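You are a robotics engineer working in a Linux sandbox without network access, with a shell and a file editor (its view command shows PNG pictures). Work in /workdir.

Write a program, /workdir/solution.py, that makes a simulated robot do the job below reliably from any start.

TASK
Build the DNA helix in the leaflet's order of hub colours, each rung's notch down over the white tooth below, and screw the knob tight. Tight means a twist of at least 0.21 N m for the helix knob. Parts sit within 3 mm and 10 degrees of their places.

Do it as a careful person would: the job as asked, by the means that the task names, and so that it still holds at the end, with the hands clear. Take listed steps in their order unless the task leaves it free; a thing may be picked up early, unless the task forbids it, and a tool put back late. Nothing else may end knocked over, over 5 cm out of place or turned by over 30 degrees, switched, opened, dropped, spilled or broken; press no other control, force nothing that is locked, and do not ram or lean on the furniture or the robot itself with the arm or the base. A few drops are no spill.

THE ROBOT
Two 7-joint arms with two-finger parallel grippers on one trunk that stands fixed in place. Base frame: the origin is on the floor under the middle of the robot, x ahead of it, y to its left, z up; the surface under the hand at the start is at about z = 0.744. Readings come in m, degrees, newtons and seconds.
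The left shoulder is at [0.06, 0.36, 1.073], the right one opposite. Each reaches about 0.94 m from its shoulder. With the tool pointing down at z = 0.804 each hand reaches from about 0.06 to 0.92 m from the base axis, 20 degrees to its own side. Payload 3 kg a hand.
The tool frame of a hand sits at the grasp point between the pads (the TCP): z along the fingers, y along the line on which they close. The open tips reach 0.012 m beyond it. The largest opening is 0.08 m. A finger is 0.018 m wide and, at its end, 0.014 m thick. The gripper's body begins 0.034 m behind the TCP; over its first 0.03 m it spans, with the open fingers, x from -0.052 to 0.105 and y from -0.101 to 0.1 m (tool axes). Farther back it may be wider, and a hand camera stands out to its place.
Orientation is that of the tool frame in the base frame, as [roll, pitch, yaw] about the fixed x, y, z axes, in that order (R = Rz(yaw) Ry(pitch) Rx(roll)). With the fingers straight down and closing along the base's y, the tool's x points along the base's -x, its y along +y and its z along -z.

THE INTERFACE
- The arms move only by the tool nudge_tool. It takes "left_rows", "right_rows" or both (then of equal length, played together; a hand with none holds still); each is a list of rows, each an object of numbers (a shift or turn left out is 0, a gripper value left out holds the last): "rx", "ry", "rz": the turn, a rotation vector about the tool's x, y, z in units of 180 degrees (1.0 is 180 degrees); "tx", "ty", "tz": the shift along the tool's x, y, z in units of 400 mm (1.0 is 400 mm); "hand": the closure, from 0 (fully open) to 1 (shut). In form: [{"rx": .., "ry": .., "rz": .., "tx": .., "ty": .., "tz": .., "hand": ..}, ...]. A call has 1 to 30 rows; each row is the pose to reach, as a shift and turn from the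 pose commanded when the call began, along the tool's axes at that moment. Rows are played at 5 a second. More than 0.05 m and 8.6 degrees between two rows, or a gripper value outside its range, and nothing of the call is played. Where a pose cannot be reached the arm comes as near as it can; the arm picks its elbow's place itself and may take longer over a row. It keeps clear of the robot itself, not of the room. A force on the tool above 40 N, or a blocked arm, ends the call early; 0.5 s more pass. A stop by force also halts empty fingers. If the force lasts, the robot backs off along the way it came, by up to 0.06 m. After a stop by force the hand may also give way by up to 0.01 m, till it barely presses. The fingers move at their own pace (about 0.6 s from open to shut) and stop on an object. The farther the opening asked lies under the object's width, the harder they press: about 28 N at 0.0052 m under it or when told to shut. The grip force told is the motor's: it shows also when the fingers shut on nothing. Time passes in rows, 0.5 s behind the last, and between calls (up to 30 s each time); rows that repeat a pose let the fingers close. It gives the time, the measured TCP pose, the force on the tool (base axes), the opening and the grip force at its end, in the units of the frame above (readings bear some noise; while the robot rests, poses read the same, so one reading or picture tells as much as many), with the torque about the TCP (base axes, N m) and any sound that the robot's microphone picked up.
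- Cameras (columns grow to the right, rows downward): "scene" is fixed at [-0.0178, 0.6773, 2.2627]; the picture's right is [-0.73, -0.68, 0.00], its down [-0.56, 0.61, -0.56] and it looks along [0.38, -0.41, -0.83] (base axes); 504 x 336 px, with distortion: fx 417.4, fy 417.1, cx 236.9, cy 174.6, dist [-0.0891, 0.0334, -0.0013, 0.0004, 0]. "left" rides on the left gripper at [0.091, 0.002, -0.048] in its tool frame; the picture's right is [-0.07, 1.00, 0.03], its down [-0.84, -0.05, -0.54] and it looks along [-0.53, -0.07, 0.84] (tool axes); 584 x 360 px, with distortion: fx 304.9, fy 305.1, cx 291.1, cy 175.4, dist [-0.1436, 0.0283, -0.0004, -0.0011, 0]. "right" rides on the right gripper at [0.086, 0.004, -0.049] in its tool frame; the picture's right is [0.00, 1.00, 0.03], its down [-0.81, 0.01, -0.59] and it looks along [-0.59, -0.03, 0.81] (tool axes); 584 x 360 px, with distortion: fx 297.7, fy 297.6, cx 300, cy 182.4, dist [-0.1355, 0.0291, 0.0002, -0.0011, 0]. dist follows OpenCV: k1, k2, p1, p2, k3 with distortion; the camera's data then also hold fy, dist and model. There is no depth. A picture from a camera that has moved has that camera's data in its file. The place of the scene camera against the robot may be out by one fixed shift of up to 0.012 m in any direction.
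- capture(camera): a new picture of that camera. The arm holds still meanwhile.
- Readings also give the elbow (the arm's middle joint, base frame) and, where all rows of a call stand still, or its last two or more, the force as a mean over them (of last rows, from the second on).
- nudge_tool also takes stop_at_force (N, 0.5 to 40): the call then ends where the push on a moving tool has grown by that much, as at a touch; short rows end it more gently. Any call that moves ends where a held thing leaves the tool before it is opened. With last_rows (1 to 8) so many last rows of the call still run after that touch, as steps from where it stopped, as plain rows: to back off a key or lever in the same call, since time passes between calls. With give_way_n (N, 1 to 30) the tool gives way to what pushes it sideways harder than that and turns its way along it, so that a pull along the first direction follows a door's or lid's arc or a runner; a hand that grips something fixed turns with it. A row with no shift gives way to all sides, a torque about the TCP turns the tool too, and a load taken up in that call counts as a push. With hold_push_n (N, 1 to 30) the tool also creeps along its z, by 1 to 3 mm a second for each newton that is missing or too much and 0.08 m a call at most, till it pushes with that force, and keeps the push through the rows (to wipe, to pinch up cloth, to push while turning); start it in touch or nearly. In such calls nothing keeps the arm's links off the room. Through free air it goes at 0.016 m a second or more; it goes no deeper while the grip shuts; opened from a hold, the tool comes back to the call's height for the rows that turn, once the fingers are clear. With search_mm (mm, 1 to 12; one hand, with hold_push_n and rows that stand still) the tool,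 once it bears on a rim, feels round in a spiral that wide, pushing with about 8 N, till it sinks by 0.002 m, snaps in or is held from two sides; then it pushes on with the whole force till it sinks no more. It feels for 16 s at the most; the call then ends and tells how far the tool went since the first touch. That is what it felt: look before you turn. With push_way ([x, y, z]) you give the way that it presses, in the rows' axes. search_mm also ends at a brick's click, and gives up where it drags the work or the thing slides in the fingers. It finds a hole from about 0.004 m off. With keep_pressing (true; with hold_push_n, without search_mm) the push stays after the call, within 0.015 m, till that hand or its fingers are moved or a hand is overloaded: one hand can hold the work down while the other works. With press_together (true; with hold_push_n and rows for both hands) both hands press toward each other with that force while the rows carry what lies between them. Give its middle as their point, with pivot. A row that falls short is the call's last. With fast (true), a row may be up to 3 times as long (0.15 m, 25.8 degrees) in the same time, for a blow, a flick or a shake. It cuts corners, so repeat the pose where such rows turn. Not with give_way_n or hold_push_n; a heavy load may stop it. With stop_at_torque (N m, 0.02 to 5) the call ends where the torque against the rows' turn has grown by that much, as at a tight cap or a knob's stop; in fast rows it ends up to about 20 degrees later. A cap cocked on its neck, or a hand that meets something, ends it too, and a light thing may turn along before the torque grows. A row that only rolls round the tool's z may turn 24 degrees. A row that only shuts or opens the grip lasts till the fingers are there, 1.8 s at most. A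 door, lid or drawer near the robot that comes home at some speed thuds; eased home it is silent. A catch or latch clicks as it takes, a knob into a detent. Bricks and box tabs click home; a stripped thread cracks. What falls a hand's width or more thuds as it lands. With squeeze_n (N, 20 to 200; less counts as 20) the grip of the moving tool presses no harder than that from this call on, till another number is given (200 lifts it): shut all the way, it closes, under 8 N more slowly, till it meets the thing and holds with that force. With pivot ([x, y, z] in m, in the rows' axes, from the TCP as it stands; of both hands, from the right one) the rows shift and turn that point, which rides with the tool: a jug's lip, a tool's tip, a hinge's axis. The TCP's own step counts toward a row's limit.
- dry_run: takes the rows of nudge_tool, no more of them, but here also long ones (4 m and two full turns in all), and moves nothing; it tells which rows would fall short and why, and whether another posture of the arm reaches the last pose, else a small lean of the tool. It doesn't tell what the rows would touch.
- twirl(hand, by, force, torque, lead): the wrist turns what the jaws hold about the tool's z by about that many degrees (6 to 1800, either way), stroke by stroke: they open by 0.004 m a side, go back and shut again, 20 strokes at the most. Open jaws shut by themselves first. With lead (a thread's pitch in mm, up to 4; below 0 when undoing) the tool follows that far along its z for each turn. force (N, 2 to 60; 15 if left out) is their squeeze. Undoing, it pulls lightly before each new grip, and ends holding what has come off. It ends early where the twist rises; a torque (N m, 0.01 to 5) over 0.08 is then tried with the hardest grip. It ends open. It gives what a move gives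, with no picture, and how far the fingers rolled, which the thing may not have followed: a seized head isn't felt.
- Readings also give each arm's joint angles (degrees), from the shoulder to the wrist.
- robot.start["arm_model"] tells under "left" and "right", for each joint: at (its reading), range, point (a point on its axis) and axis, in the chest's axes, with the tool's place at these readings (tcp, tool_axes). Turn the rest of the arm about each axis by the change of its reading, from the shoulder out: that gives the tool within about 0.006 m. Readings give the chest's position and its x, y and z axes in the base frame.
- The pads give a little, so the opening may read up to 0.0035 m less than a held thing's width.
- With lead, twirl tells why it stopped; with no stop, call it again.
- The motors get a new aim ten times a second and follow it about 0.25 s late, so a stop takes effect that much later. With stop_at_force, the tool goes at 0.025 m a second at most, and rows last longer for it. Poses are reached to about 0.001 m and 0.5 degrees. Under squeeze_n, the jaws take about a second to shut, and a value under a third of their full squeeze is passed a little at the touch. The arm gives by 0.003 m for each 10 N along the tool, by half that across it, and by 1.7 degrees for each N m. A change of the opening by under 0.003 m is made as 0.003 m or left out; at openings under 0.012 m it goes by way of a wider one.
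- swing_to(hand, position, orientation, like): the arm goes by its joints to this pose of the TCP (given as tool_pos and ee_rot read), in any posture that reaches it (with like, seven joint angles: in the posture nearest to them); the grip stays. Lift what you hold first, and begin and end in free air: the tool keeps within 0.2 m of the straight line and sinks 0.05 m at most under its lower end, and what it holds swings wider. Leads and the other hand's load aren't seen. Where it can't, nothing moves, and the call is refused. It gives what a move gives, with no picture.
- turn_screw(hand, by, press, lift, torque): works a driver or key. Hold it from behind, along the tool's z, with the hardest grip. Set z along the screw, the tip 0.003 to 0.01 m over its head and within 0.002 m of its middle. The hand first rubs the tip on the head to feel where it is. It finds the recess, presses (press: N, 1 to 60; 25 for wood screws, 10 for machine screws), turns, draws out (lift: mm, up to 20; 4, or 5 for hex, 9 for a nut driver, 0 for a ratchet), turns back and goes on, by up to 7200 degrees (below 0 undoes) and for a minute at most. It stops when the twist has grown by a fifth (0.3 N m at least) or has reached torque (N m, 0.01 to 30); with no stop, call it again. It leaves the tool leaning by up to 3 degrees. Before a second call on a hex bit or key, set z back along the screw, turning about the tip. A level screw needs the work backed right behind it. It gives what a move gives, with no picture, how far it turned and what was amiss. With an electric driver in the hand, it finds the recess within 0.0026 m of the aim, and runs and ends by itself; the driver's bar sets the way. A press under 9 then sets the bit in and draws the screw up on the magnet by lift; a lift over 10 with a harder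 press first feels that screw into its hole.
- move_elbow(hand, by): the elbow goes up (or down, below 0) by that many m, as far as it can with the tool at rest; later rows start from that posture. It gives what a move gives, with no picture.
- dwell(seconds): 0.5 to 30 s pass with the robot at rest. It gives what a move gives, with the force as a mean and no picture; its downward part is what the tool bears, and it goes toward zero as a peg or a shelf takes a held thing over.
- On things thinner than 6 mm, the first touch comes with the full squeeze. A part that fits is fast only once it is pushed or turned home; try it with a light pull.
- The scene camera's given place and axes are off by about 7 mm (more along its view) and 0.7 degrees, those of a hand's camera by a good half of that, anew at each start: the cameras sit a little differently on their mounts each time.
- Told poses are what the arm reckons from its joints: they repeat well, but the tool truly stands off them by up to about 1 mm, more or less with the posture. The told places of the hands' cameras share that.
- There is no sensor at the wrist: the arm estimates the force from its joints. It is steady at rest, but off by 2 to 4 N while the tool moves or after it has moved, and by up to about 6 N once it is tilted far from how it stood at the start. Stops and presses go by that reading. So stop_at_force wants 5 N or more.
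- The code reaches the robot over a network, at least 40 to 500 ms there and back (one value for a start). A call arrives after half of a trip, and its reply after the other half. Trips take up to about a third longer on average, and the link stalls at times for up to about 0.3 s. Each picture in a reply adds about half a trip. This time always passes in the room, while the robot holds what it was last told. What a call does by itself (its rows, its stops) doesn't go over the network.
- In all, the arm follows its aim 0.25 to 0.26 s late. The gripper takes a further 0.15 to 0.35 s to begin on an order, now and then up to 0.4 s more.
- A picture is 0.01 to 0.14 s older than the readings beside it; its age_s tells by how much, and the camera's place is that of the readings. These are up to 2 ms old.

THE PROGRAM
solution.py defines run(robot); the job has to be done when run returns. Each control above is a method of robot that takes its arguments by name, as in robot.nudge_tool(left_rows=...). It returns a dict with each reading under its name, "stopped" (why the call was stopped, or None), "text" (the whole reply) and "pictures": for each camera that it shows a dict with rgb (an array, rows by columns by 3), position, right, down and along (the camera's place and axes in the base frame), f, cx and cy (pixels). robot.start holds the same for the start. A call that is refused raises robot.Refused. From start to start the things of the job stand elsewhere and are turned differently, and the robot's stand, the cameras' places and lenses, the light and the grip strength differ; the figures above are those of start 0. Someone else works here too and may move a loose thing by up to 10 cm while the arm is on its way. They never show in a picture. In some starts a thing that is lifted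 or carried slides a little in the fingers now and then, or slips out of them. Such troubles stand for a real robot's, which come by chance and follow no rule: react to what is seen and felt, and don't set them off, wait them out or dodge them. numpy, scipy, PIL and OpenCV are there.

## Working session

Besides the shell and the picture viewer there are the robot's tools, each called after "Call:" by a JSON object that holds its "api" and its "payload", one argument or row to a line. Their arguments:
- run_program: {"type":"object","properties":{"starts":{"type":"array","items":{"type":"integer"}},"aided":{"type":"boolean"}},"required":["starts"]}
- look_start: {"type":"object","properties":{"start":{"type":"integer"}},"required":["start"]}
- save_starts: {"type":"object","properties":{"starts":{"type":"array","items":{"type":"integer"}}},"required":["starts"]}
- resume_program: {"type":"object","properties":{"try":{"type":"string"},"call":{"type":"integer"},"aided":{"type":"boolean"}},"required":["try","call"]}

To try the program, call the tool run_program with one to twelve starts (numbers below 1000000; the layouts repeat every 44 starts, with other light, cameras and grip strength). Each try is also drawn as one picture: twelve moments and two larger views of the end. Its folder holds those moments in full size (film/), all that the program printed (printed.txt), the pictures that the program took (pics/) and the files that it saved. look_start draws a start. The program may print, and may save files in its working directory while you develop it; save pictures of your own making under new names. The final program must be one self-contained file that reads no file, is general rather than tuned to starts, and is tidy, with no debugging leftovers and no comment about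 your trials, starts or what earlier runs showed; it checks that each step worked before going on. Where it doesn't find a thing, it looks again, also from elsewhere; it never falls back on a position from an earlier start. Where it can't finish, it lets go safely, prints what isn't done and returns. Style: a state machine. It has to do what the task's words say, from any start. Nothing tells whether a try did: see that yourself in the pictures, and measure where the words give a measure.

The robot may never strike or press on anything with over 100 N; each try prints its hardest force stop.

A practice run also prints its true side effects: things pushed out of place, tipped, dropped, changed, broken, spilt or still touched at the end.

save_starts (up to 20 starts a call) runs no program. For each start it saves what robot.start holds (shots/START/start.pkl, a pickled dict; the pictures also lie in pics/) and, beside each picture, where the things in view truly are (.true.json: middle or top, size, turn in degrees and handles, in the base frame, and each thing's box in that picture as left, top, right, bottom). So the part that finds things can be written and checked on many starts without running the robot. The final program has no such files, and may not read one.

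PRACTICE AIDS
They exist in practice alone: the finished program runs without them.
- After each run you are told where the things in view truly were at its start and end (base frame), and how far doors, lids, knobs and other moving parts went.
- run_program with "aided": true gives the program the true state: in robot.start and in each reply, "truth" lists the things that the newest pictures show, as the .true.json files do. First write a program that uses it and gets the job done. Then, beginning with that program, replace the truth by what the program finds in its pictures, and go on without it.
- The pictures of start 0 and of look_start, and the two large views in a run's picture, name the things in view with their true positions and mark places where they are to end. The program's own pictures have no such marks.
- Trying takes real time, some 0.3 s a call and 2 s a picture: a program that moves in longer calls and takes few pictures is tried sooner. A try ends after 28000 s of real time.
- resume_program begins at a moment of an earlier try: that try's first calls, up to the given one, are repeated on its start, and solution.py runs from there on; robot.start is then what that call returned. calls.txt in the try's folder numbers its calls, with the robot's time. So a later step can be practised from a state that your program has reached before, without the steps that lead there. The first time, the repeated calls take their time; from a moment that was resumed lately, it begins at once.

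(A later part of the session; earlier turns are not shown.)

```bash
cd /workdir && cat src/p1_geometry.py
```

```text
"""Builds the DNA helix in the leaflet's order and screws the knob tight.

Each rung is fetched from its tray and laid on the bare table, taken again by one bar with
the hand leaning away from the hub (so that the hand passes the rod), lined up over the rod
while the other hand's camera watches, and led all the way down on to the tooth below.
Lengths are in metres, angles in degrees, and places in the base frame unless told otherwise.
"""
from collections import Counter, namedtuple
from dataclasses import dataclass, field, replace
from enum import Enum, auto
from functools import cached_property, lru_cache
from heapq import heappop, heappush
from itertools import count, islice, product

import cv2
import numpy as np
from scipy.ndimage import gaussian_filter1d, maximum_filter1d
from scipy.optimize import least_squares
from scipy.spatial.transform import Rotation

# ---------------------------------------------------------------------------- the kit
# A rung's own frame: origin under the hub, the bar of the hub's colour along -x, the notch
# along -y. The stand's frame is that of the lowest rung, at the height of the table.
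RUNG_COUNT = 10
TWIST, NOTCH = 36.0, -90.0
HUB_RADIUS, HUB_HEIGHT, HOLE_RADIUS = 0.016, 0.015, 0.0045
BAR_ROOT, BAR_END, BAR_HALF, BAR_LOW, BAR_HIGH = 0.0155, 0.049, 0.0056, 0.002, 0.0116
RUNG_HALF, CAP_ORBIT, CAP_HALF = 0.058, 0.053, 0.0165
TOOTH_ORBIT, TOOTH_HEIGHT = 0.012, 0.004
BASE_RADIUS, BASE_HEIGHT, COLLAR_TOP = 0.0648, 0.0145, 0.026
ROD_RADIUS, ROD_TOP, THREAD_LENGTH, PITCH = 0.004, 0.191, 0.016, 0.00125
KNOB_RADIUS, KNOB_HEIGHT, STEM_RADIUS, STEM_HEIGHT = 0.016, 0.021, 0.007, 0.007
HEAD_RADIUS, HEAD_MIDDLE, FALLEN_LEAN = 0.0146, 0.014, 44.0
TRAY_HALF, TRAY_FLOOR, TRAY_RIM, TRAY_WALL = (0.155, 0.1125), 0.004, 0.016, 0.003
SHEET_WIDTH, SHEET_LEAN = 0.42, 28.0
HEADER_HEIGHT, HEADER_END, LETTER_SIZE = 0.2545, 0.18, 0.00784
PARTNER = {"red": "green", "green": "red", "blue": "yellow", "yellow": "blue"}
HUE = {"red": 33.0, "yellow": 78.0, "green": 160.0, "blue": 251.0}
TRAY_HUE = 72.0

# ---------------------------------------------------------------------------- geometry
UP = np.array([0.0, 0.0, 1.0])
FINGERS_DOWN = np.diag([-1.0, 1.0, -1.0])


def wrap(angle):
    return (angle + 180.0) % 360.0 - 180.0


def unit(vector):
    return vector / np.linalg.norm(vector)


def heading(angle):
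    """The level unit vector(s) at this bearing."""
    angle = np.radians(angle)
    return np.stack([np.cos(angle), np.sin(angle), np.zeros_like(angle)], axis=-1)


def bearing(vector):
    return np.degrees(np.arctan2(vector[1], vector[0]))


def gap(a, b):
    """The level distance between two points."""
    return float(np.hypot(a[0] - b[0], a[1] - b[1]))


def turned(yaw=0.0, pitch=0.0, roll=0.0):
    """Rz(yaw) Ry(pitch) Rx(roll)."""
    angles = np.radians([yaw, pitch, roll])
    (cz, cy, cx), (sz, sy, sx) = np.cos(angles), np.sin(angles)
    return np.array([[cz * cy, cz * sy * sx - sz * cx, cz * sy * cx + sz * sx],
                     [sz * cy, sz * sy * sx + cz * cx, sz * sy * cx - cz * sx],
                     [-sy, cy * sx, cy * cx]])


class Frame(namedtuple("Frame", "R p")):
    """A rigid placement: axes as the columns of R, origin p."""

    def __call__(self, points):
        return np.asarray(points) @ self.R.T + self.p

    def __matmul__(self, inner):
        return Frame(self.R @ inner.R, self(inner.p))

    def inverse(self):
        return Frame(self.R.T, -self.R.T @ self.p)


def placed(p, yaw=0.0, pitch=0.0, roll=0.0):
    return Frame(turned(yaw, pitch, roll), np.asarray(p, float))


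@dataclass(eq=False)
class Thing:
    """Something at rest: p is the point under its middle, as low as it reaches. A fallen thing
    may lean about its y and roll about its x."""
    p: np.ndarray
    yaw: float = 0.0
    colour: str = ""
    lean: float = 0.0
    roll: float = 0.0

    @property
    def frame(self):
        if not self.lean and not self.roll:
            return placed(self.p, self.yaw)
        return (placed(self.middle, self.yaw, self.lean, self.roll)
                @ placed(-UP * (HUB_HEIGHT / 2 if self.colour else HEAD_MIDDLE)))

    @property
    def middle(self):
        """The middle of a rung's hub, or of the knob's head."""
        *level, cosine = turned(0.0, self.lean, self.roll)[:, 2]
        sine = np.hypot(*level)
        if self.colour:
            return self.p + UP * (HUB_RADIUS * sine + HUB_HEIGHT / 2 * abs(cosine))
        return self.p + UP * max(STEM_RADIUS * sine + HEAD_MIDDLE * cosine,
                                 HEAD_RADIUS * sine + (HEAD_MIDDLE - STEM_HEIGHT) * abs(cosine))

    @property
    def fallen(self):
        """The angle by which it has fallen over; 0 if it would come to rest upright."""
        angle = self.roll if self.colour else self.lean
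        return angle if abs(angle) > 25.0 else 0.0

    def around(self, middle):
        return replace(self, p=self.p + middle - self.middle)

    def tipped(self, angle):
        """The same thing if it had fallen over by this angle."""
        return replace(self, lean=0.0, roll=angle) if self.colour else replace(self, lean=angle)

    @property
    def name(self):
        return f"{self.colour} rung" if self.colour else "knob"

    def is_like(self, other):
        """Whether both are sightings of the same thing. A fallen rung may lie across another."""
        alike = self.colour == other.colour and abs(wrap(self.yaw - other.yaw)) < 25.0
        return gap(self.p, other.p) < (0.028 if alike else 0.01)

    def turnings(self):
        """All ways to tell how it lies; there are several for the knob, as it is round."""
        if self.colour:
            return [self]
        if self.lean % 180:
            return [self, replace(self, yaw=self.yaw + 180.0, lean=-self.lean)]
        return [replace(self, yaw=yaw) for yaw in range(0, 360, 20)]


@dataclass(frozen=True, eq=False)
class Pose:
    """A place of the TCP. At yaw 0 the hand's camera looks along +x; a positive tilt swings
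    the fingers forward, which brings the camera down. Yaw counts on past a half turn."""
    p: np.ndarray
    yaw: float
    tilt: float = 0.0
    roll: float = 0.0

    @staticmethod
    def of(frame, near):
        """The pose of a tool's frame, with its yaw counted near the one given."""
        angles = Rotation.from_matrix(frame.R @ FINGERS_DOWN).as_euler("ZYX", degrees=True)
        return Pose(frame.p, near + wrap(angles[0] - near), -angles[1], angles[2])

    @cached_property
    def frame(self):
        return Frame(turned(self.yaw, -self.tilt, self.roll) @ FINGERS_DOWN, self.p)

    def shifted(self, shift):
        return replace(self, p=self.p + shift)

    def at_height(self, z):
        return self.shifted(UP * (z - self.p[2]))

    def backed_off(self, distance):
        return self.shifted(-self.frame.R[:, 2] * distance)

    def towards(self, goal, step, turn):
        """Evenly spaced poses up to the goal, no more than step and turn apart."""
        swing = np.array([goal.yaw - self.yaw, goal.tilt - self.tilt, goal.roll - self.roll])
        shift = goal.p - self.p
        steps = int(np.ceil(max(np.linalg.norm(shift) / step, np.linalg.norm(swing) / turn, 1)))
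        start = np.array([self.yaw, self.tilt, self.roll])
        return [Pose(self.p + shift * share, *(start + swing * share))
                for share in np.arange(1, steps + 1) / steps]
```

```bash
cd /workdir && sed -n 1,420p src/p2_vision.py
```

```text
# ---------------------------------------------------------------------------- shapes
# A part is convex. Its tone names what marks it out in a picture; without one it only hides.
Part = namedtuple("Part", "points tone")


def drum(radius, low, high, tone=None):
    ring = heading(np.arange(0.0, 360.0, 6.0)) * radius
    return Part(np.vstack([ring + UP * low, ring + UP * high]), tone)


def block(xs, ys, zs, tone=None):
    return Part(np.array(list(product(xs, ys, zs)), float), tone)


@lru_cache
def rung_parts(colour):
    """The hub, the two bars and the two caps, and then what shows only from above."""
    across, heights = (-BAR_HALF, BAR_HALF), (BAR_LOW, BAR_HIGH)
    tooth = drum(0.003, HUB_HEIGHT, HUB_HEIGHT + TOOTH_HEIGHT).points
    return [drum(HUB_RADIUS, 0.0, HUB_HEIGHT, colour),
            block((-BAR_END, -BAR_ROOT), across, heights, colour),
            block((BAR_ROOT, BAR_END), across, heights, PARTNER[colour]),
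            *(block((side * BAR_END, side * RUNG_HALF), (-CAP_HALF, CAP_HALF), (0.001, 0.014))
              for side in (-1, 1)),
            drum(HUB_RADIUS, HUB_HEIGHT, HUB_HEIGHT, "any"),
            drum(HOLE_RADIUS, HUB_HEIGHT, HUB_HEIGHT, "dark"),
            Part(tooth + heading(NOTCH + TWIST) * TOOTH_ORBIT, None),
            block((-0.004, 0.004), (-HUB_RADIUS, -0.012), (0.0, HUB_HEIGHT))]


BASE_PARTS = [drum(BASE_RADIUS, 0.0, BASE_HEIGHT, "black")]
ROD_PARTS = [drum(ROD_RADIUS, COLLAR_TOP, ROD_TOP, "any")]
STAND_PARTS = BASE_PARTS + ROD_PARTS + [drum(HUB_RADIUS, COLLAR_TOP, COLLAR_TOP, "any")]
KNOB_PARTS = [drum(HEAD_RADIUS, STEM_HEIGHT, KNOB_HEIGHT - 0.001, "black"),
              drum(STEM_RADIUS, 0.0, STEM_HEIGHT, "black")]
TRAY_PARTS = [block((-TRAY_HALF[0], TRAY_HALF[0]), (-TRAY_HALF[1], TRAY_HALF[1]),
                    (0.0, TRAY_RIM), "tan")]


def parts_of(thing):
    """The thing's parts in the level frame at its place."""
    if thing.colour:
        return rung_parts(thing.colour)
    rest = Thing(np.zeros(3), lean=thing.lean).frame
    return [Part(rest(part.points), part.tone) for part in KNOB_PARTS]


def finger_parts(opening, margin):
    """The two fingers in the tool's frame."""
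    inner = opening / 2 - margin
    tips = block((-0.009 - margin, 0.009 + margin), (inner, inner + 0.014 + 2 * margin),
                 (0.012 + margin,)).points
    roots = block((-0.012 - margin, 0.012 + margin), (inner, inner + 0.03 + 2 * margin),
                  (-0.04,)).points
    return [Part(np.vstack([tips, roots]) * (1, side, 1), None) for side in (-1, 1)]


def moved(parts, frame):
    """The parts as mere screens, put in this frame."""
    return [Part(frame(part.points), None) for part in parts]


# ---------------------------------------------------------------------------- pictures
def told_frame(picture):
    axes = np.array([picture["right"], picture["down"], picture["along"]], float).T
    return Frame(Rotation.from_matrix(axes).as_matrix(), np.array(picture["position"], float))


class View:
    """A picture with the place of its camera. What the screens hide reads as NaN."""

    def __init__(self, picture, frame, cast, screens=()):
        self.frame = frame
        self.focal = np.array([picture["f"], picture.get("fy", picture["f"])])
        self.centre = np.array([picture["cx"], picture["cy"]])
        self.dist = np.array(picture.get("dist", np.zeros(5)), float)
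        self.rgb = (picture["rgb"] / cast).astype(np.float32)
        self.blind = np.zeros(self.rgb.shape[:2], np.uint8)
        for screen in screens:
            hull = cv2.convexHull(np.round(self.project(screen.points)).astype(np.int32))
            cv2.fillConvexPoly(self.blind, hull, 1)

    def project(self, points, frame=None):
        local = (frame or self.frame).inverse()(points)
        depth = np.maximum(local[..., 2], 0.01)
        x, y = local[..., 0] / depth, local[..., 1] / depth
        k1, k2, p1, p2, k3 = self.dist
        r2 = np.minimum(x * x + y * y, 3.0)
        gain = 1 + r2 * (k1 + r2 * (k2 + r2 * k3))
        bent = np.stack([x * (gain + 2 * p1 * y) + p2 * (r2 + 2 * x * x),
                         y * (gain + 2 * p2 * x) + p1 * (r2 + 2 * y * y)], axis=-1)
        return np.clip(bent * self.focal + self.centre, -1e4, 1e4)

    def on_level(self, pixel, z):
        """The point at height z that this pixel shows."""
        bent = ((np.asarray(pixel, float) - self.centre) / self.focal).reshape(1, 1, 2)
        flat = cv2.undistortPoints(bent, np.eye(3), self.dist).ravel()
        ray = self.frame.R @ np.append(flat, 1.0)
        return self.frame.p + ray * (z - self.frame.p[2]) / ray[2]

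    @cached_property
    def tones(self):
        """For each tone a picture that rises by about 1 from the background to the thing."""
        smooth = cv2.GaussianBlur(self.rgb, (0, 0), 0.6)
        smooth[self.blind > 0] = np.nan
        total = smooth.sum(axis=2) + 15.0
        red, green, blue = np.moveaxis(smooth, 2, 0) / total
        chroma = (red - green) / np.sqrt(2) + 1j * (red + green - 2 * blue) / np.sqrt(6)
        tones = {"dark": -2.0 * np.log(total), "vivid": np.abs(chroma) / 0.25}
        for colour, hue in HUE.items():
            tint = chroma * np.exp(-1j * np.radians(hue))
            tones[colour] = np.clip(tint.real - 1.2 * np.abs(tint.imag), 0.0, None) / 0.22
        tan = (chroma * np.exp(-1j * np.radians(TRAY_HUE))).real
        tones["tan"] = np.clip(tan, 0.0, 0.07) / 0.05
        tones["black"] = tones["dark"] - 0.4 * tones["tan"]
        tones["any"] = np.dstack([tones["dark"], 4 * chroma.real, 4 * chroma.imag])
        return {name: layer.astype(np.float32) for name, layer in tones.items()}

    def read(self, tone, pixels):
        pixels = pixels.astype(np.float32)
        return cv2.remap(self.tones[tone], pixels[..., 0], pixels[..., 1], cv2.INTER_LINEAR,
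                         borderValue=np.nan)

    def sample(self, tone, points):
        return self.read(tone, self.project(points))

    def paint(self, colour, points):
        """From 0 to 1, how surely each point shows in this colour."""
        return np.clip((self.sample(colour, points) - 0.4) / 0.2, 0.0, 1.0)

    def shows(self, point):
        return bool(np.isfinite(self.sample("dark", np.reshape(point, (1, 1, 3)))))


def level_grid(middle, half_x, half_y, step):
    """Points of a level patch, rows along x and columns along y."""
    xs, ys = np.meshgrid(np.arange(-half_x, half_x, step), np.arange(-half_y, half_y, step),
                         indexing="ij")
    return middle + np.stack([xs, ys, np.zeros_like(xs)], axis=-1)


def colour_cast(views, grid):
    """The tint of the grey table, which is the least warm of the large things in this patch."""
    rgb = np.array([cv2.remap(cv2.blur(view.rgb, (7, 7)), view.project(grid).astype(np.float32),
                              None, cv2.INTER_NEAREST) for view in views])
    rgb = rgb[np.isfinite([view.sample("dark", grid) for view in views]) & (rgb.min(axis=3) > 30)]
    tints = rgb / rgb.mean(axis=1, keepdims=True)
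    cast = tints[np.argsort(tints[:, 0] - tints[:, 2])[len(tints) // 4]]
    for _ in range(5):
        cast = tints[np.linalg.norm(tints - cast, axis=1) < 0.06].mean(axis=0)
    return cast


def mean_seen(layers, least=1):
    """The mean of the layers without what is hidden, made up with zeros to this many."""
    return np.nansum(layers, axis=0) / np.maximum(np.isfinite(layers).sum(axis=0), least)


def peaks(score, floor, apart):
    """Indices of the local maxima above the floor, best first."""
    crest = cv2.dilate(score, np.ones((apart, apart), np.uint8))
    found = np.argwhere((score >= crest) & (score > floor))
    return sorted(map(tuple, found), key=lambda index: -score[index])


# ---------------------------------------------------------------------------- outline fitting
SWELL = 0.6
LONG_REACHES = (7, 5, 3, 2, 1.5)
Fit = namedtuple("Fit", "frame support seen")


def outline(view, frame, parts, screens):
    """Yields tone, points (in the thing's frame) and outward picture normals along the parts'
    outlines, without the stretches that lie behind another part, merge with one of the same
    tone, or meet a screen. A flat part is a marking on top, which hides nothing."""
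    solids = [frame(part.points) for part in parts] + [screen.points for screen in screens]
    tones = [part.tone for part in parts] + [None] * len(screens)
    marking = [np.ptp(part.points[:, 2]) == 0 for part in parts] + [False] * len(screens)
    depths = [np.linalg.norm(points.mean(axis=0) - view.frame.p) for points in solids[:len(parts)]]
    depths += [0.0] * len(screens)
    flats = [view.project(points) for points in solids]
    rings = [cv2.convexHull(flat.astype(np.float32), returnPoints=False)[:, 0] for flat in flats]
    walls = []
    for flat, ring in zip(flats, rings):
        sides = np.roll(flat[ring], -1, axis=0) - flat[ring]
        lengths = np.linalg.norm(sides, axis=1) + 1e-9
        walls.append((flat[ring], sides[:, ::-1] * (1, -1) / lengths[:, None], lengths))
    for index, part in enumerate(parts):
        if part.tone is None:
            continue
        _, normals, lengths = walls[index]
        ends = np.cumsum(lengths)
        marks = np.linspace(0.0, ends[-1], int(np.clip(ends[-1] / 2, 8, 400)), endpoint=False)
        side = np.searchsorted(ends, marks, side="right")
        corners = part.points[rings[index]]
        left = ((ends[side] - marks) / lengths[side])[:, None]
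        points = corners[side] * left + np.roll(corners, -1, axis=0)[side] * (1 - left)
        pixels = view.project(frame(points))
        depth = np.linalg.norm(frame(points) - view.frame.p, axis=1)
        free = np.ones(len(points), bool)
        for other, (starts, outward, _) in enumerate(walls):
            if other == index or marking[other] or marking[index] and tones[other]:
                continue
            outside = np.max(pixels @ outward.T - np.sum(starts * outward, axis=1), axis=1)
            if tones[other] == part.tone or marking[index] or other >= len(parts):
                free &= outside > 1.0
            else:
                free &= (outside > -2.0) | (depth < depths[other])
        if free.any():
            yield part.tone, points[free], normals[side][free]


def edges(view, tone, pixels, normals, reach):
    """Where the tone falls off along each normal: the offset in pixels, whether there is such
    an edge, and whether the place shows in the picture at all."""
    steps = np.arange(-reach - 1.5, reach + 1.6, 0.5)
    profile = view.read(tone, pixels[:, None] + steps[:, None] * normals[:, None])
    fall = profile[:, :-4] - profile[:, 4:]
    if tone == "any":
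        fall = np.linalg.norm(fall, axis=2)
    visible = np.isfinite(fall).all(axis=1)
    fall = np.nan_to_num(fall)
    steps = steps[2:-2]
    crest = (fall[:, 1:-1] >= fall[:, :-2]) & (fall[:, 1:-1] > fall[:, 2:])
    merit = crest * fall[:, 1:-1] * np.exp(-0.5 * (steps[1:-1] / reach) ** 2)
    best = np.argmax(merit, axis=1)
    before, peak, after = (fall[np.arange(len(fall)), best + shift] for shift in range(3))
    bend = np.maximum(2 * peak - before - after, 1e-6)
    offset = steps[best + 1] + 0.25 * np.clip((after - before) / bend, -1, 1)
    return offset, visible & (merit.max(axis=1) > 0.12), visible


def nudged(frame, change):
    """The frame after a small shift (m) and turn (degrees) along its own x, y, z."""
    return frame @ placed(change[:3], change[5], change[4], change[3])


def fit_outline(views, parts, frame, spread, screens=(), reaches=(5, 3, 2, 1.5, 1.5)):
    """Moves the frame till the parts' outlines lie on the edges in the views. The spread says
    how far it may be off along and about its x, y and z. Blur makes a thing look a little larger
    or smaller all round, which is fitted too. Support is the share of the outline in view that
    found its edge."""
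    spread = np.append(spread, SWELL)
    change = np.zeros(7)
    support = seen = 0
    for reach in reaches:
        now = nudged(frame, change * spread)
        probes = [nudged(frame, (change + 0.01 * axis) * spread) for axis in np.eye(6, 7)]
        slopes, offsets, seen = [np.zeros((0, 7))], [np.zeros(0)], 0
        for view in views:
            for tone, points, normals in outline(view, now, parts, screens):
                pixels = view.project(now(points))
                offset, found, visible = edges(view, tone, pixels + normals * SWELL * change[6],
                                               normals, reach)
                slope = [np.sum((view.project(probe(points)) - pixels) * normals, axis=1) / 0.01
                         for probe in probes] + [np.full(len(points), SWELL)]
                slopes.append(np.transpose(slope)[found])
                offsets.append(offset[found])
                seen += int(visible.sum())
        slopes, offsets = np.vstack(slopes), np.concatenate(offsets)
        step = np.zeros(7)
        for width in (reach, reach / 2, reach / 3, reach / 3):
            weights = 0.5 / (1 + ((offsets - slopes @ step) / width) ** 2) ** 2
            weighted = slopes.T * weights
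            step = np.linalg.solve(weighted @ slopes + np.eye(7), weighted @ offsets - change)
        change += step
        support = np.sum(np.abs(offsets - slopes @ step) < 1.0) / max(seen, 1)
    return Fit(nudged(frame, change * spread), support, seen)


def fit_thing(views, parts, frame, spread, screens=()):
    """The bars pin a rung down except along their length, so several places are tried."""
    fits = [fit_outline(views, parts, frame @ placed((slide, 0.0, 0.0)), spread, screens)
            for slide in (0.0, 0.005, -0.005)]
    return max(fits, key=lambda fit: fit.support)


def flat_spread(shift, turn):
    return (shift, shift, 0.0, 0.0, 0.0, turn)


def upright(frame, colour=""):
    return Thing(frame.p, bearing(frame.R[:, 0]), colour)


# ---------------------------------------------------------------------------- finding things
YAWS = np.arange(0.0, 360.0, 4.0)


def bar_match(views, hub, colour):
    """For each of the YAWS, from 0 to 1, how well a rung's two bars show around this point."""
    spokes = heading(YAWS)[:, None] * np.linspace(0.021, 0.044, 8)[:, None]
    own, other = (mean_seen(np.hstack([view.paint(tone, hub + side * spokes) for view in views]).T, 8)
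                  for tone, side in ((colour, -1), (PARTNER[colour], 1)))
    return gaussian_filter1d(np.sqrt(own * other), 1.5, mode="wrap")


def find_rungs(view, middle, half_x, half_y, ground, support=0.5):
    """The rungs within this patch, taken to lie flat; ground(p) is the floor's point under p."""
    grid = level_grid(middle + UP * BAR_HIGH, half_x, half_y, 0.002)
    disc = cv2.getStructuringElement(cv2.MORPH_ELLIPSE, (15, 15)).astype(np.float32)
    hints = []
    for colour in HUE:
        filled = cv2.filter2D(np.nan_to_num(view.paint(colour, grid)), -1, disc / disc.sum())
        for index in peaks(cv2.GaussianBlur(filled, (0, 0), 1.0), 0.55, 9):
            bars = bar_match([view], grid[index], colour)
            if bars.max() > 0.35:
                hints.append((bars.max() + filled[index], colour,
                              placed(ground(grid[index]), YAWS[np.argmax(bars)])))
    rungs = []
    for _, colour, frame in sorted(hints, key=lambda hint: -hint[0]):
        fit = fit_thing([view], rung_parts(colour), frame @ placed((0.003, 0.0, 0.0)),
                        flat_spread(0.005, 8.0))
        rung = upright(fit.frame, colour)
        if fit.support > support and not any(map(rung.is_like, rungs)):
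            rungs.append(rung)
    return rungs


def lettering(views, rung):
    """Above zero if the views show white letters on the side taken for the rung's top, and
    none on the other side."""
    frame, evidence = rung.frame, 0.0
    for view in views:
        facing = unit(view.frame.p - frame.p) @ frame.R[:, 2]
        marks = []
        for side, tone in ((-1, rung.colour), (1, PARTNER[rung.colour])):
            middle = np.array([side * 0.033, 0.0005, BAR_HIGH if facing > 0 else BAR_LOW])
            face = frame(level_grid(middle, 0.0115, 0.003, 0.001))
            paint = np.mean(view.sample(tone, face) + view.sample("dark", face), axis=1)
            if tone != "yellow" and np.isfinite(paint).all():
                marks.append(min(paint[:5].max(), paint[-5:].max()) - paint[6:-6].min())
        evidence += (facing - np.clip(facing, -0.3, 0.3)) * (max(marks, default=0.6) - 0.6)
    return evidence


def rung_as_it_lies(views, hint):
    """(support, rung) at about the hint's place, however it leans or has rolled."""
    middles = np.array([level_grid(hint.middle + UP * rise, 0.018, 0.018, 0.003)
                        for rise in np.arange(0.0, 0.025, 0.004)]).reshape(-1, 1, 3)
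    spine, best = np.linspace(0.017, 0.047, 8)[:, None], (-1.0,)
    for yaw, lean in product(hint.yaw + np.arange(-12, 13, 4), np.arange(-25, 26, 5)):
        along = turned(yaw, lean)[:, 0]
        score = mean_seen([np.minimum(view.sample(tone, middles + along * stretch), 0.9).T
                           for view in views
                           for tone, stretch in ((hint.colour, -spine), (hint.colour, spine - 0.032),
                                                 (PARTNER[hint.colour], spine))]).mean(axis=0)
        best = max(best, (score.max(), yaw, lean, np.argmax(score)))
    _, yaw, lean, index = best
    solids = [Part(part.points - UP * HUB_HEIGHT / 2, part.tone)
              for part in rung_parts(hint.colour)[:5]]
    fit = max((fit_outline(views, solids, placed(middles[index, 0], yaw, lean, roll),
                           (0.003, 0.003, 0.003, 15.0, 4.0, 4.0)) for roll in range(-60, 91, 30)),
              key=lambda fit: fit.support)
    yaw, lean, roll = Rotation.from_matrix(fit.frame.R).as_euler("ZYX", degrees=True)
    rung = Thing(hint.p, yaw, hint.colour, lean, roll).around(fit.frame.p)
    return fit.support, replace(rung, roll=wrap(roll + 180.0 * (lettering(views, rung) < 0)))


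def fit_threaded(views, rung, foot):
    """The fit of a rung on the rod, which may be down at its place or up on the tooth."""
    rod = moved([drum(ROD_RADIUS, rung.p[2] - foot[2] + HUB_HEIGHT, ROD_TOP)], placed(foot))
    fits = [fit_outline(views, parts_of(rung), placed(rung.p + UP * lift, rung.yaw),
                        (0.0004, 0.0004, 0.003, 1.5, 1.5, 3.0), rod) for lift in (0.0, 0.0035)]
    return max(fits, key=lambda fit: fit.support)


def find_threaded(views, goal, foot):
    """The rung of the goal's colour that is on the rod at about its height, however turned."""
    bars = bar_match(views, goal.p + UP * BAR_HIGH, goal.colour)
    top = goal.p + UP * HUB_HEIGHT + 0.011 * heading(YAWS)[None]
    hub = mean_seen(np.ravel([view.paint(goal.colour, top) for view in views]))
    fit = fit_threaded(views, replace(goal, yaw=YAWS[np.argmax(bars)]), foot)
    if bars.max() > 0.45 and hub > 0.5 and fit.support > 0.3:
        return upright(fit.frame, goal.colour)
    return None


def best_fitting(views, parts, hints, support):
    """Of the hints (score, place), the places where this round thing fits, the best first."""
    fits = [(score, fit_outline(views, parts, placed(place), flat_spread(0.005, 0.0),
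                                reaches=LONG_REACHES)) for score, place in hints[:15]]
    fits.sort(key=lambda item: -item[0] * item[1].support ** 2)
    return [fit.frame.p for _, fit in fits if fit.support > support]


def find_stands(views, middle, half_x, half_y, stack):
    """Places of the stand, the likeliest first. It is known by the near half of its dark rim,
    which the stack (parts in the stand's frame) does not hide."""
    grid = level_grid(middle, half_x, half_y, 0.004)
    rims = []
    for view, way in product(views, heading(np.arange(0.0, 360.0, 15.0))):
        inside, outside = (grid + UP * 0.6 * BASE_HEIGHT + way * (BASE_RADIUS + more)
                           for more in (-0.003, 0.011))
        rim = np.tanh(view.sample("black", inside) - view.sample("black", outside))
        rim -= view.sample("vivid", inside) > 0.5
        rims.append(np.where((view.frame.p - inside) @ way > -0.03, rim, np.nan))
    score = cv2.GaussianBlur(mean_seen(rims, 16), (0, 0), 0.8)
    hints = [(score[index], grid[index]) for index in peaks(score, 0.4, 15)]
    return best_fitting(views, BASE_PARTS + stack, hints, 0.15)


def find_knobs(views, middle, half_x, half_y, support):
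    """Places of the knob, a dark spot with light on most sides, the likeliest first."""
    grid, lift = level_grid(middle, half_x, half_y, 0.003), UP * 0.7 * KNOB_HEIGHT
    disc = cv2.getStructuringElement(cv2.MORPH_ELLIPSE, (9, 9))
    scores = []
    for view in views:
        black = view.sample("black", grid + lift) - 3.0 * (view.sample("vivid", grid + lift) > 0.5)
        seen, total = (cv2.filter2D(np.float32(layer), -1, disc / disc.sum())
                       for layer in (np.isfinite(black), np.nan_to_num(black)))
        around = [view.sample("black", grid + lift + way * (KNOB_RADIUS + 0.01))
                  for way in heading(np.arange(0.0, 360.0, 30.0))]
        contrast = total / np.where(seen > 0.6, seen, np.nan) - around
        scores.append(np.sort(contrast, axis=0)[2:7].mean(axis=0))
    score = cv2.GaussianBlur(mean_seen(scores), (0, 0), 1.0)
    hints = [(score[index], grid[index]) for index in peaks(score, 0.4, 9)]
    return best_fitting(views, KNOB_PARTS, hints, support)
```

```bash
cd /workdir && sed -n 420,640p src/p2_vision.py
```

```text
    return best_fitting(views, KNOB_PARTS, hints, support)


def knob_as_it_lies(views, place):
    """(support, knob) at about this place: upright, on its head, on its rim or on its side."""
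    options = []
    for lean, yaw in ((0.0, 0.0), (180.0, 0.0), *product((FALLEN_LEAN, 90.0), range(0, 360, 40))):
        fit = fit_outline(views, parts_of(Thing(place, lean=lean)), placed(place, yaw),
                          flat_spread(0.005, 15.0), reaches=LONG_REACHES)
        options.append((fit.support + 0.08 * (lean == 0), replace(upright(fit.frame), lean=lean)))
    return max(options, key=lambda option: option[0])


def find_trays(views, middle, half_x, half_y):
    """The trays on the table at the middle's height."""
    step = 0.004
    length, width = (2 * half / step for half in TRAY_HALF)
    hints = []
    for yaw in np.arange(0.0, 180.0, 4.0):
        reach = np.hypot(half_x, half_y)
        grid = placed(middle + UP * TRAY_RIM, yaw)(level_grid(np.zeros(3), reach, reach, step))
        tan = mean_seen(np.sign([view.sample("tan", grid) - 0.45 for view in views]))
        inner, edge, outer = (cv2.boxFilter(tan, -1, (round(width + grow), round(length + grow)),
                                            normalize=False) for grow in (-8, 0, 8))
        score = (2 * edge - inner - outer) / (16 * (length + width))
        hints += [(score[index], placed(grid[index] - UP * TRAY_RIM, yaw))
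                  for index in peaks(score, 0.45, 25)]
    trays = []
    for _, frame in sorted(hints, key=lambda hint: -hint[0]):
        if len(trays) < 2 and all(gap(tray.p, frame.p) > 0.2 for tray in trays):
            trays.append(upright(fit_outline(views, TRAY_PARTS, frame,
                                             flat_spread(0.01, 3.0)).frame))
    return trays


def find_tooth(views, foot):
    """The yaw of the bare stand, from the white tooth on its collar; None if none stands out."""
    yaws = np.arange(0.0, 360.0)
    orbits = TOOTH_ORBIT + np.linspace(-0.002, 0.002, 5)[:, None, None]
    scores = []
    for view in views:
        frame = fit_outline([view], STAND_PARTS, placed(foot), (0.002, 0.002, 0.001, 0, 0, 0)).frame
        ring = frame(heading(yaws + NOTCH) * orbits + UP * (COLLAR_TOP + TOOTH_HEIGHT / 2))
        light = gaussian_filter1d(-view.sample("dark", ring).mean(axis=0) / 2, 5.0, mode="wrap")
        sight = unit((frame.p - view.frame.p) * (1, 1, 0))
        spokes = ring[2] - frame.p
        light[(spokes @ sight > 0) & (np.abs(np.cross(spokes, sight)[:, 2]) < 0.006)] = np.nan
        beside = np.fmax(np.roll(light, 30), np.roll(light, -30))
        scores.append(light - beside)
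    score = gaussian_filter1d(mean_seen(scores, 2), 3.0, mode="wrap")
    best = np.argmax(score)
    rival = score[np.abs(wrap(yaws - yaws[best])) > 30].max()
    return wrap(yaws[best]) if score[best] > max(0.08, 2.5 * rival) else None


def rod_offset(view, foot, low):
    """The level direction across the line of sight, and how far the rod (above the height low)
    stands off the foot in that direction; None for that if its two edges do not show."""
    across = unit(np.cross(UP, foot - view.frame.p))
    step = 0.0002
    shifts = np.arange(-0.012, 0.012, step)
    heights = np.linspace(max(low, ROD_TOP - 0.08), ROD_TOP - 0.003, 50)
    points = foot + shifts[:, None] * across + heights[:, None, None] * UP
    pixel = gap(foot, view.frame.p) / view.focal[0]
    edge = np.linalg.norm(view.sample("any", points + across * pixel / 2)
                          - view.sample("any", points - across * pixel / 2), axis=2)
    rows = np.isfinite(edge).all(axis=1)
    if rows.sum() < 8:
        return across, None
    profile = np.tanh(edge[rows] / 0.3).mean(axis=0)
    radius = round(ROD_RADIUS / step)
    beyond = np.maximum(np.roll(profile, radius + 12), np.roll(profile, -radius - 12))
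    score = np.sqrt(np.roll(profile, radius) * np.roll(profile, -radius)) - beyond / 2
    score[np.abs(shifts) > 0.005] = 0.0
    return across, shifts[np.argmax(score)] if score.max() > 0.08 else None


def fit_mounts(sightings):
    """From (camera number, view, rung) for many views: how each of the two cameras truly sits
    against the place that its views assume. None if the views are too few or disagree."""
    hubs, rows = [], []
    for camera, view, rung in sightings:
        same = [number for number, hub in enumerate(hubs)
                if hub.colour == rung.colour and gap(hub.p, rung.p) < 0.025]
        if not same:
            hubs.append(rung)
        rows.append((camera, view, same[0] if same else len(hubs) - 1,
                     view.project(rung.p + UP * HUB_HEIGHT)))
    if min(sum(row[0] == camera for row in rows) for camera in (0, 1)) < 10:
        return None
    tops = np.array([hub.p for hub in hubs]) + UP * HUB_HEIGHT

    def fixes(guess):
        return [nudged(placed(np.zeros(3)), change * np.repeat((0.003, 0.3), 3))
                for change in guess[:12].reshape(2, 6)]

    def misses(guess):
        places = tops + 0.01 * guess[13:].reshape(-1, 2) @ np.eye(2, 3) + UP * 0.001 * guess[12]
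        fix = fixes(guess)
        return np.concatenate([view.project(places[number], view.frame @ fix[camera]) - pixel
                               for camera, view, number, pixel in rows])

    guess = np.zeros(13 + 2 * len(hubs))
    for loss in ("soft_l1", "cauchy"):
        guess = least_squares(lambda guess: np.append(misses(guess) / 0.5, guess[:13]),
                              guess, loss=loss).x
    return fixes(guess) if np.median(np.abs(misses(guess))) < 0.7 else None


# ---------------------------------------------------------------------------- the leaflet
def find_header(view, stand):
    """The frame of the leaflet's top line: a long dark ridge, level, somewhere behind the
    stand. Its x points away from the reader. None if no such line shows."""
    step = 0.002
    middle = stand + (0.32, 0.0, HEADER_HEIGHT)
    grid = level_grid(middle, 0.3, 0.5, step)
    above, on, below = (cv2.blur(view.sample("dark", grid + UP * rise), (3, 1))
                        for rise in (0.007, 0.0, -0.007))
    ridge = np.clip(np.nan_to_num(on - np.maximum(above, below)), -0.1, 0.5)
    centre = (ridge.shape[1] / 2, ridge.shape[0] / 2)
    best = (0.12, None)
    for yaw in np.arange(-35.0, 35.0, 0.5):
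        level = cv2.warpAffine(ridge, cv2.getRotationMatrix2D(centre, -yaw, 1.0), ridge.shape[::-1])
        score = cv2.blur(level, (int(0.8 * SHEET_WIDTH / step), 3))
        index = np.unravel_index(np.argmax(score), score.shape)
        if score[index] > best[0]:
            best = (score[index], placed(middle, yaw) @ placed(grid[index] - middle))
    return best[1]


# Bold capitals in hundredths of an em: the advance, then strokes as x, y, x, y, ...
GLYPHS = {
    "B": (72, (14, 6, 14, 66, 50, 66, 58, 53, 48, 38, 14, 38, 50, 37, 60, 21, 50, 6, 14, 6)),
    "D": (72, (14, 6, 14, 66, 45, 66, 58, 53, 60, 36, 58, 19, 45, 6, 14, 6)),
    "E": (67, (56, 66, 14, 66, 14, 6, 57, 6), (14, 37, 53, 37)),
    "G": (78, (63, 54, 52, 66, 28, 66, 13, 50, 13, 22, 28, 6, 50, 6, 65, 14, 65, 32, 46, 32)),
    "L": (61, (14, 66, 14, 6, 53, 6)),
    "N": (72, (14, 6, 14, 66, 58, 6, 58, 66)),
    "O": (78, (28, 6, 12, 22, 12, 50, 28, 66, 50, 66, 66, 50, 66, 22, 50, 6, 28, 6)),
    "R": (72, (14, 6, 14, 66, 50, 66, 59, 52, 48, 37, 14, 37), (42, 35, 61, 6)),
    "U": (72, (14, 66, 14, 20, 26, 6, 46, 6, 58, 20, 58, 66)),
    "W": (94, (9, 66, 25, 6, 47, 66, 69, 6, 85, 66)),
    "Y": (67, (11, 66, 33, 32, 56, 66), (33, 32, 33, 6)),
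}
SPACE = 28


@lru_cache
def word_picture(word):
    """The word between two spaces at 16 pixels an em, blurred, and its advance in pixels."""
    advance = SPACE + sum(GLYPHS[letter][0] for letter in word)
    ink = np.zeros((100, advance + SPACE), np.uint8)
    pen = SPACE
    for letter in word:
        width, *strokes = GLYPHS[letter]
        lines = [np.reshape(stroke, (-1, 2)) + (pen, 14) for stroke in strokes]
        cv2.polylines(ink, [line.astype(np.int32) for line in lines], False, 255, 13)
        pen += width
    small = cv2.resize(ink[::-1].astype(np.float32), None, fx=0.16, fy=0.16,
                       interpolation=cv2.INTER_AREA)
    small = cv2.GaussianBlur(small, (0, 0), 1.8)
    return small - small.mean(axis=1, keepdims=True), round(advance * 0.16)


def best_wording(strip, counts):
    """The order of these colour words that fits the end of the strip best: (score, order,
    the column where the last word ends)."""
    level = gaussian_filter1d(strip, 40.0, axis=1)
    matches = {}
    for colour in counts:
        picture, advance = word_picture(colour.upper())
        match = cv2.matchTemplate(strip - level, picture, cv2.TM_CCOEFF_NORMED).max(axis=0)
        matches[colour] = np.pad(match * advance, (0, picture.shape[1] - 1))

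    @lru_cache(maxsize=None)
    def tail(left):
        """For each column, the score of the words left if they begin there, and the first."""
        if not left:
            ink = cv2.blur(strip[6:-6].mean(axis=0)[None] - strip.min(axis=0), (25, 1))[0]
            return -150.0 * np.roll(ink, -17) / max(np.percentile(ink, 75), 0.05), None
        options = []
        for colour in sorted(set(left)):
            index = left.index(colour)
            rest = tail(left[:index] + left[index + 1:])[0]
            advance = word_picture(colour.upper())[1]
            rest = np.pad(maximum_filter1d(rest, 3)[advance:], (0, advance), constant_values=-1e4)
            options.append(matches[colour] + rest)
        return np.max(options, axis=0), np.array(sorted(set(left)))[np.argmax(options, axis=0)]

    left = sorted(counts.elements())
    score = tail(tuple(left))[0]
    column, order = int(np.argmax(score)), []
    while left:
        order.append(str(tail(tuple(left))[1][column]))
        left.remove(order[-1])
        column += word_picture(order[-1].upper())[1] - 1
        column += int(np.argmax(tail(tuple(left))[0][column:column + 3]))
    return score.max(), tuple(order), column


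def read_header(view, header, counts):
    """The colours that the top line lists, and the frame at the sheet's middle on that line.
    None if the words match badly or are partly hidden."""
    readings = []
    for scale in np.arange(0.955, 1.05, 0.015):
        step = scale * LETTER_SIZE / 16
        along, down = np.meshgrid(np.arange(0.3, -0.3, -step), np.arange(-9.5, 10) * step)
        points = np.stack([np.zeros_like(along), along, -down], axis=-1)
        dark = view.sample("dark", (header @ placed(np.zeros(3), 0.0, SHEET_LEAN))(points))
        score, order, end = best_wording(np.nan_to_num(dark - dark.min(axis=0)), counts)
        length = sum(word_picture(colour.upper())[1] for colour in order)
        whole = np.isfinite(dark[:, max(end - length, 0):end + 40]).all()
        readings.append((score / length, order, along[0, end], whole))
    match, order, end, whole = max(readings)
    if match < 0.6 or not whole:
        return None
    return order, header @ placed((0.0, end + HEADER_END, 0.0))
```

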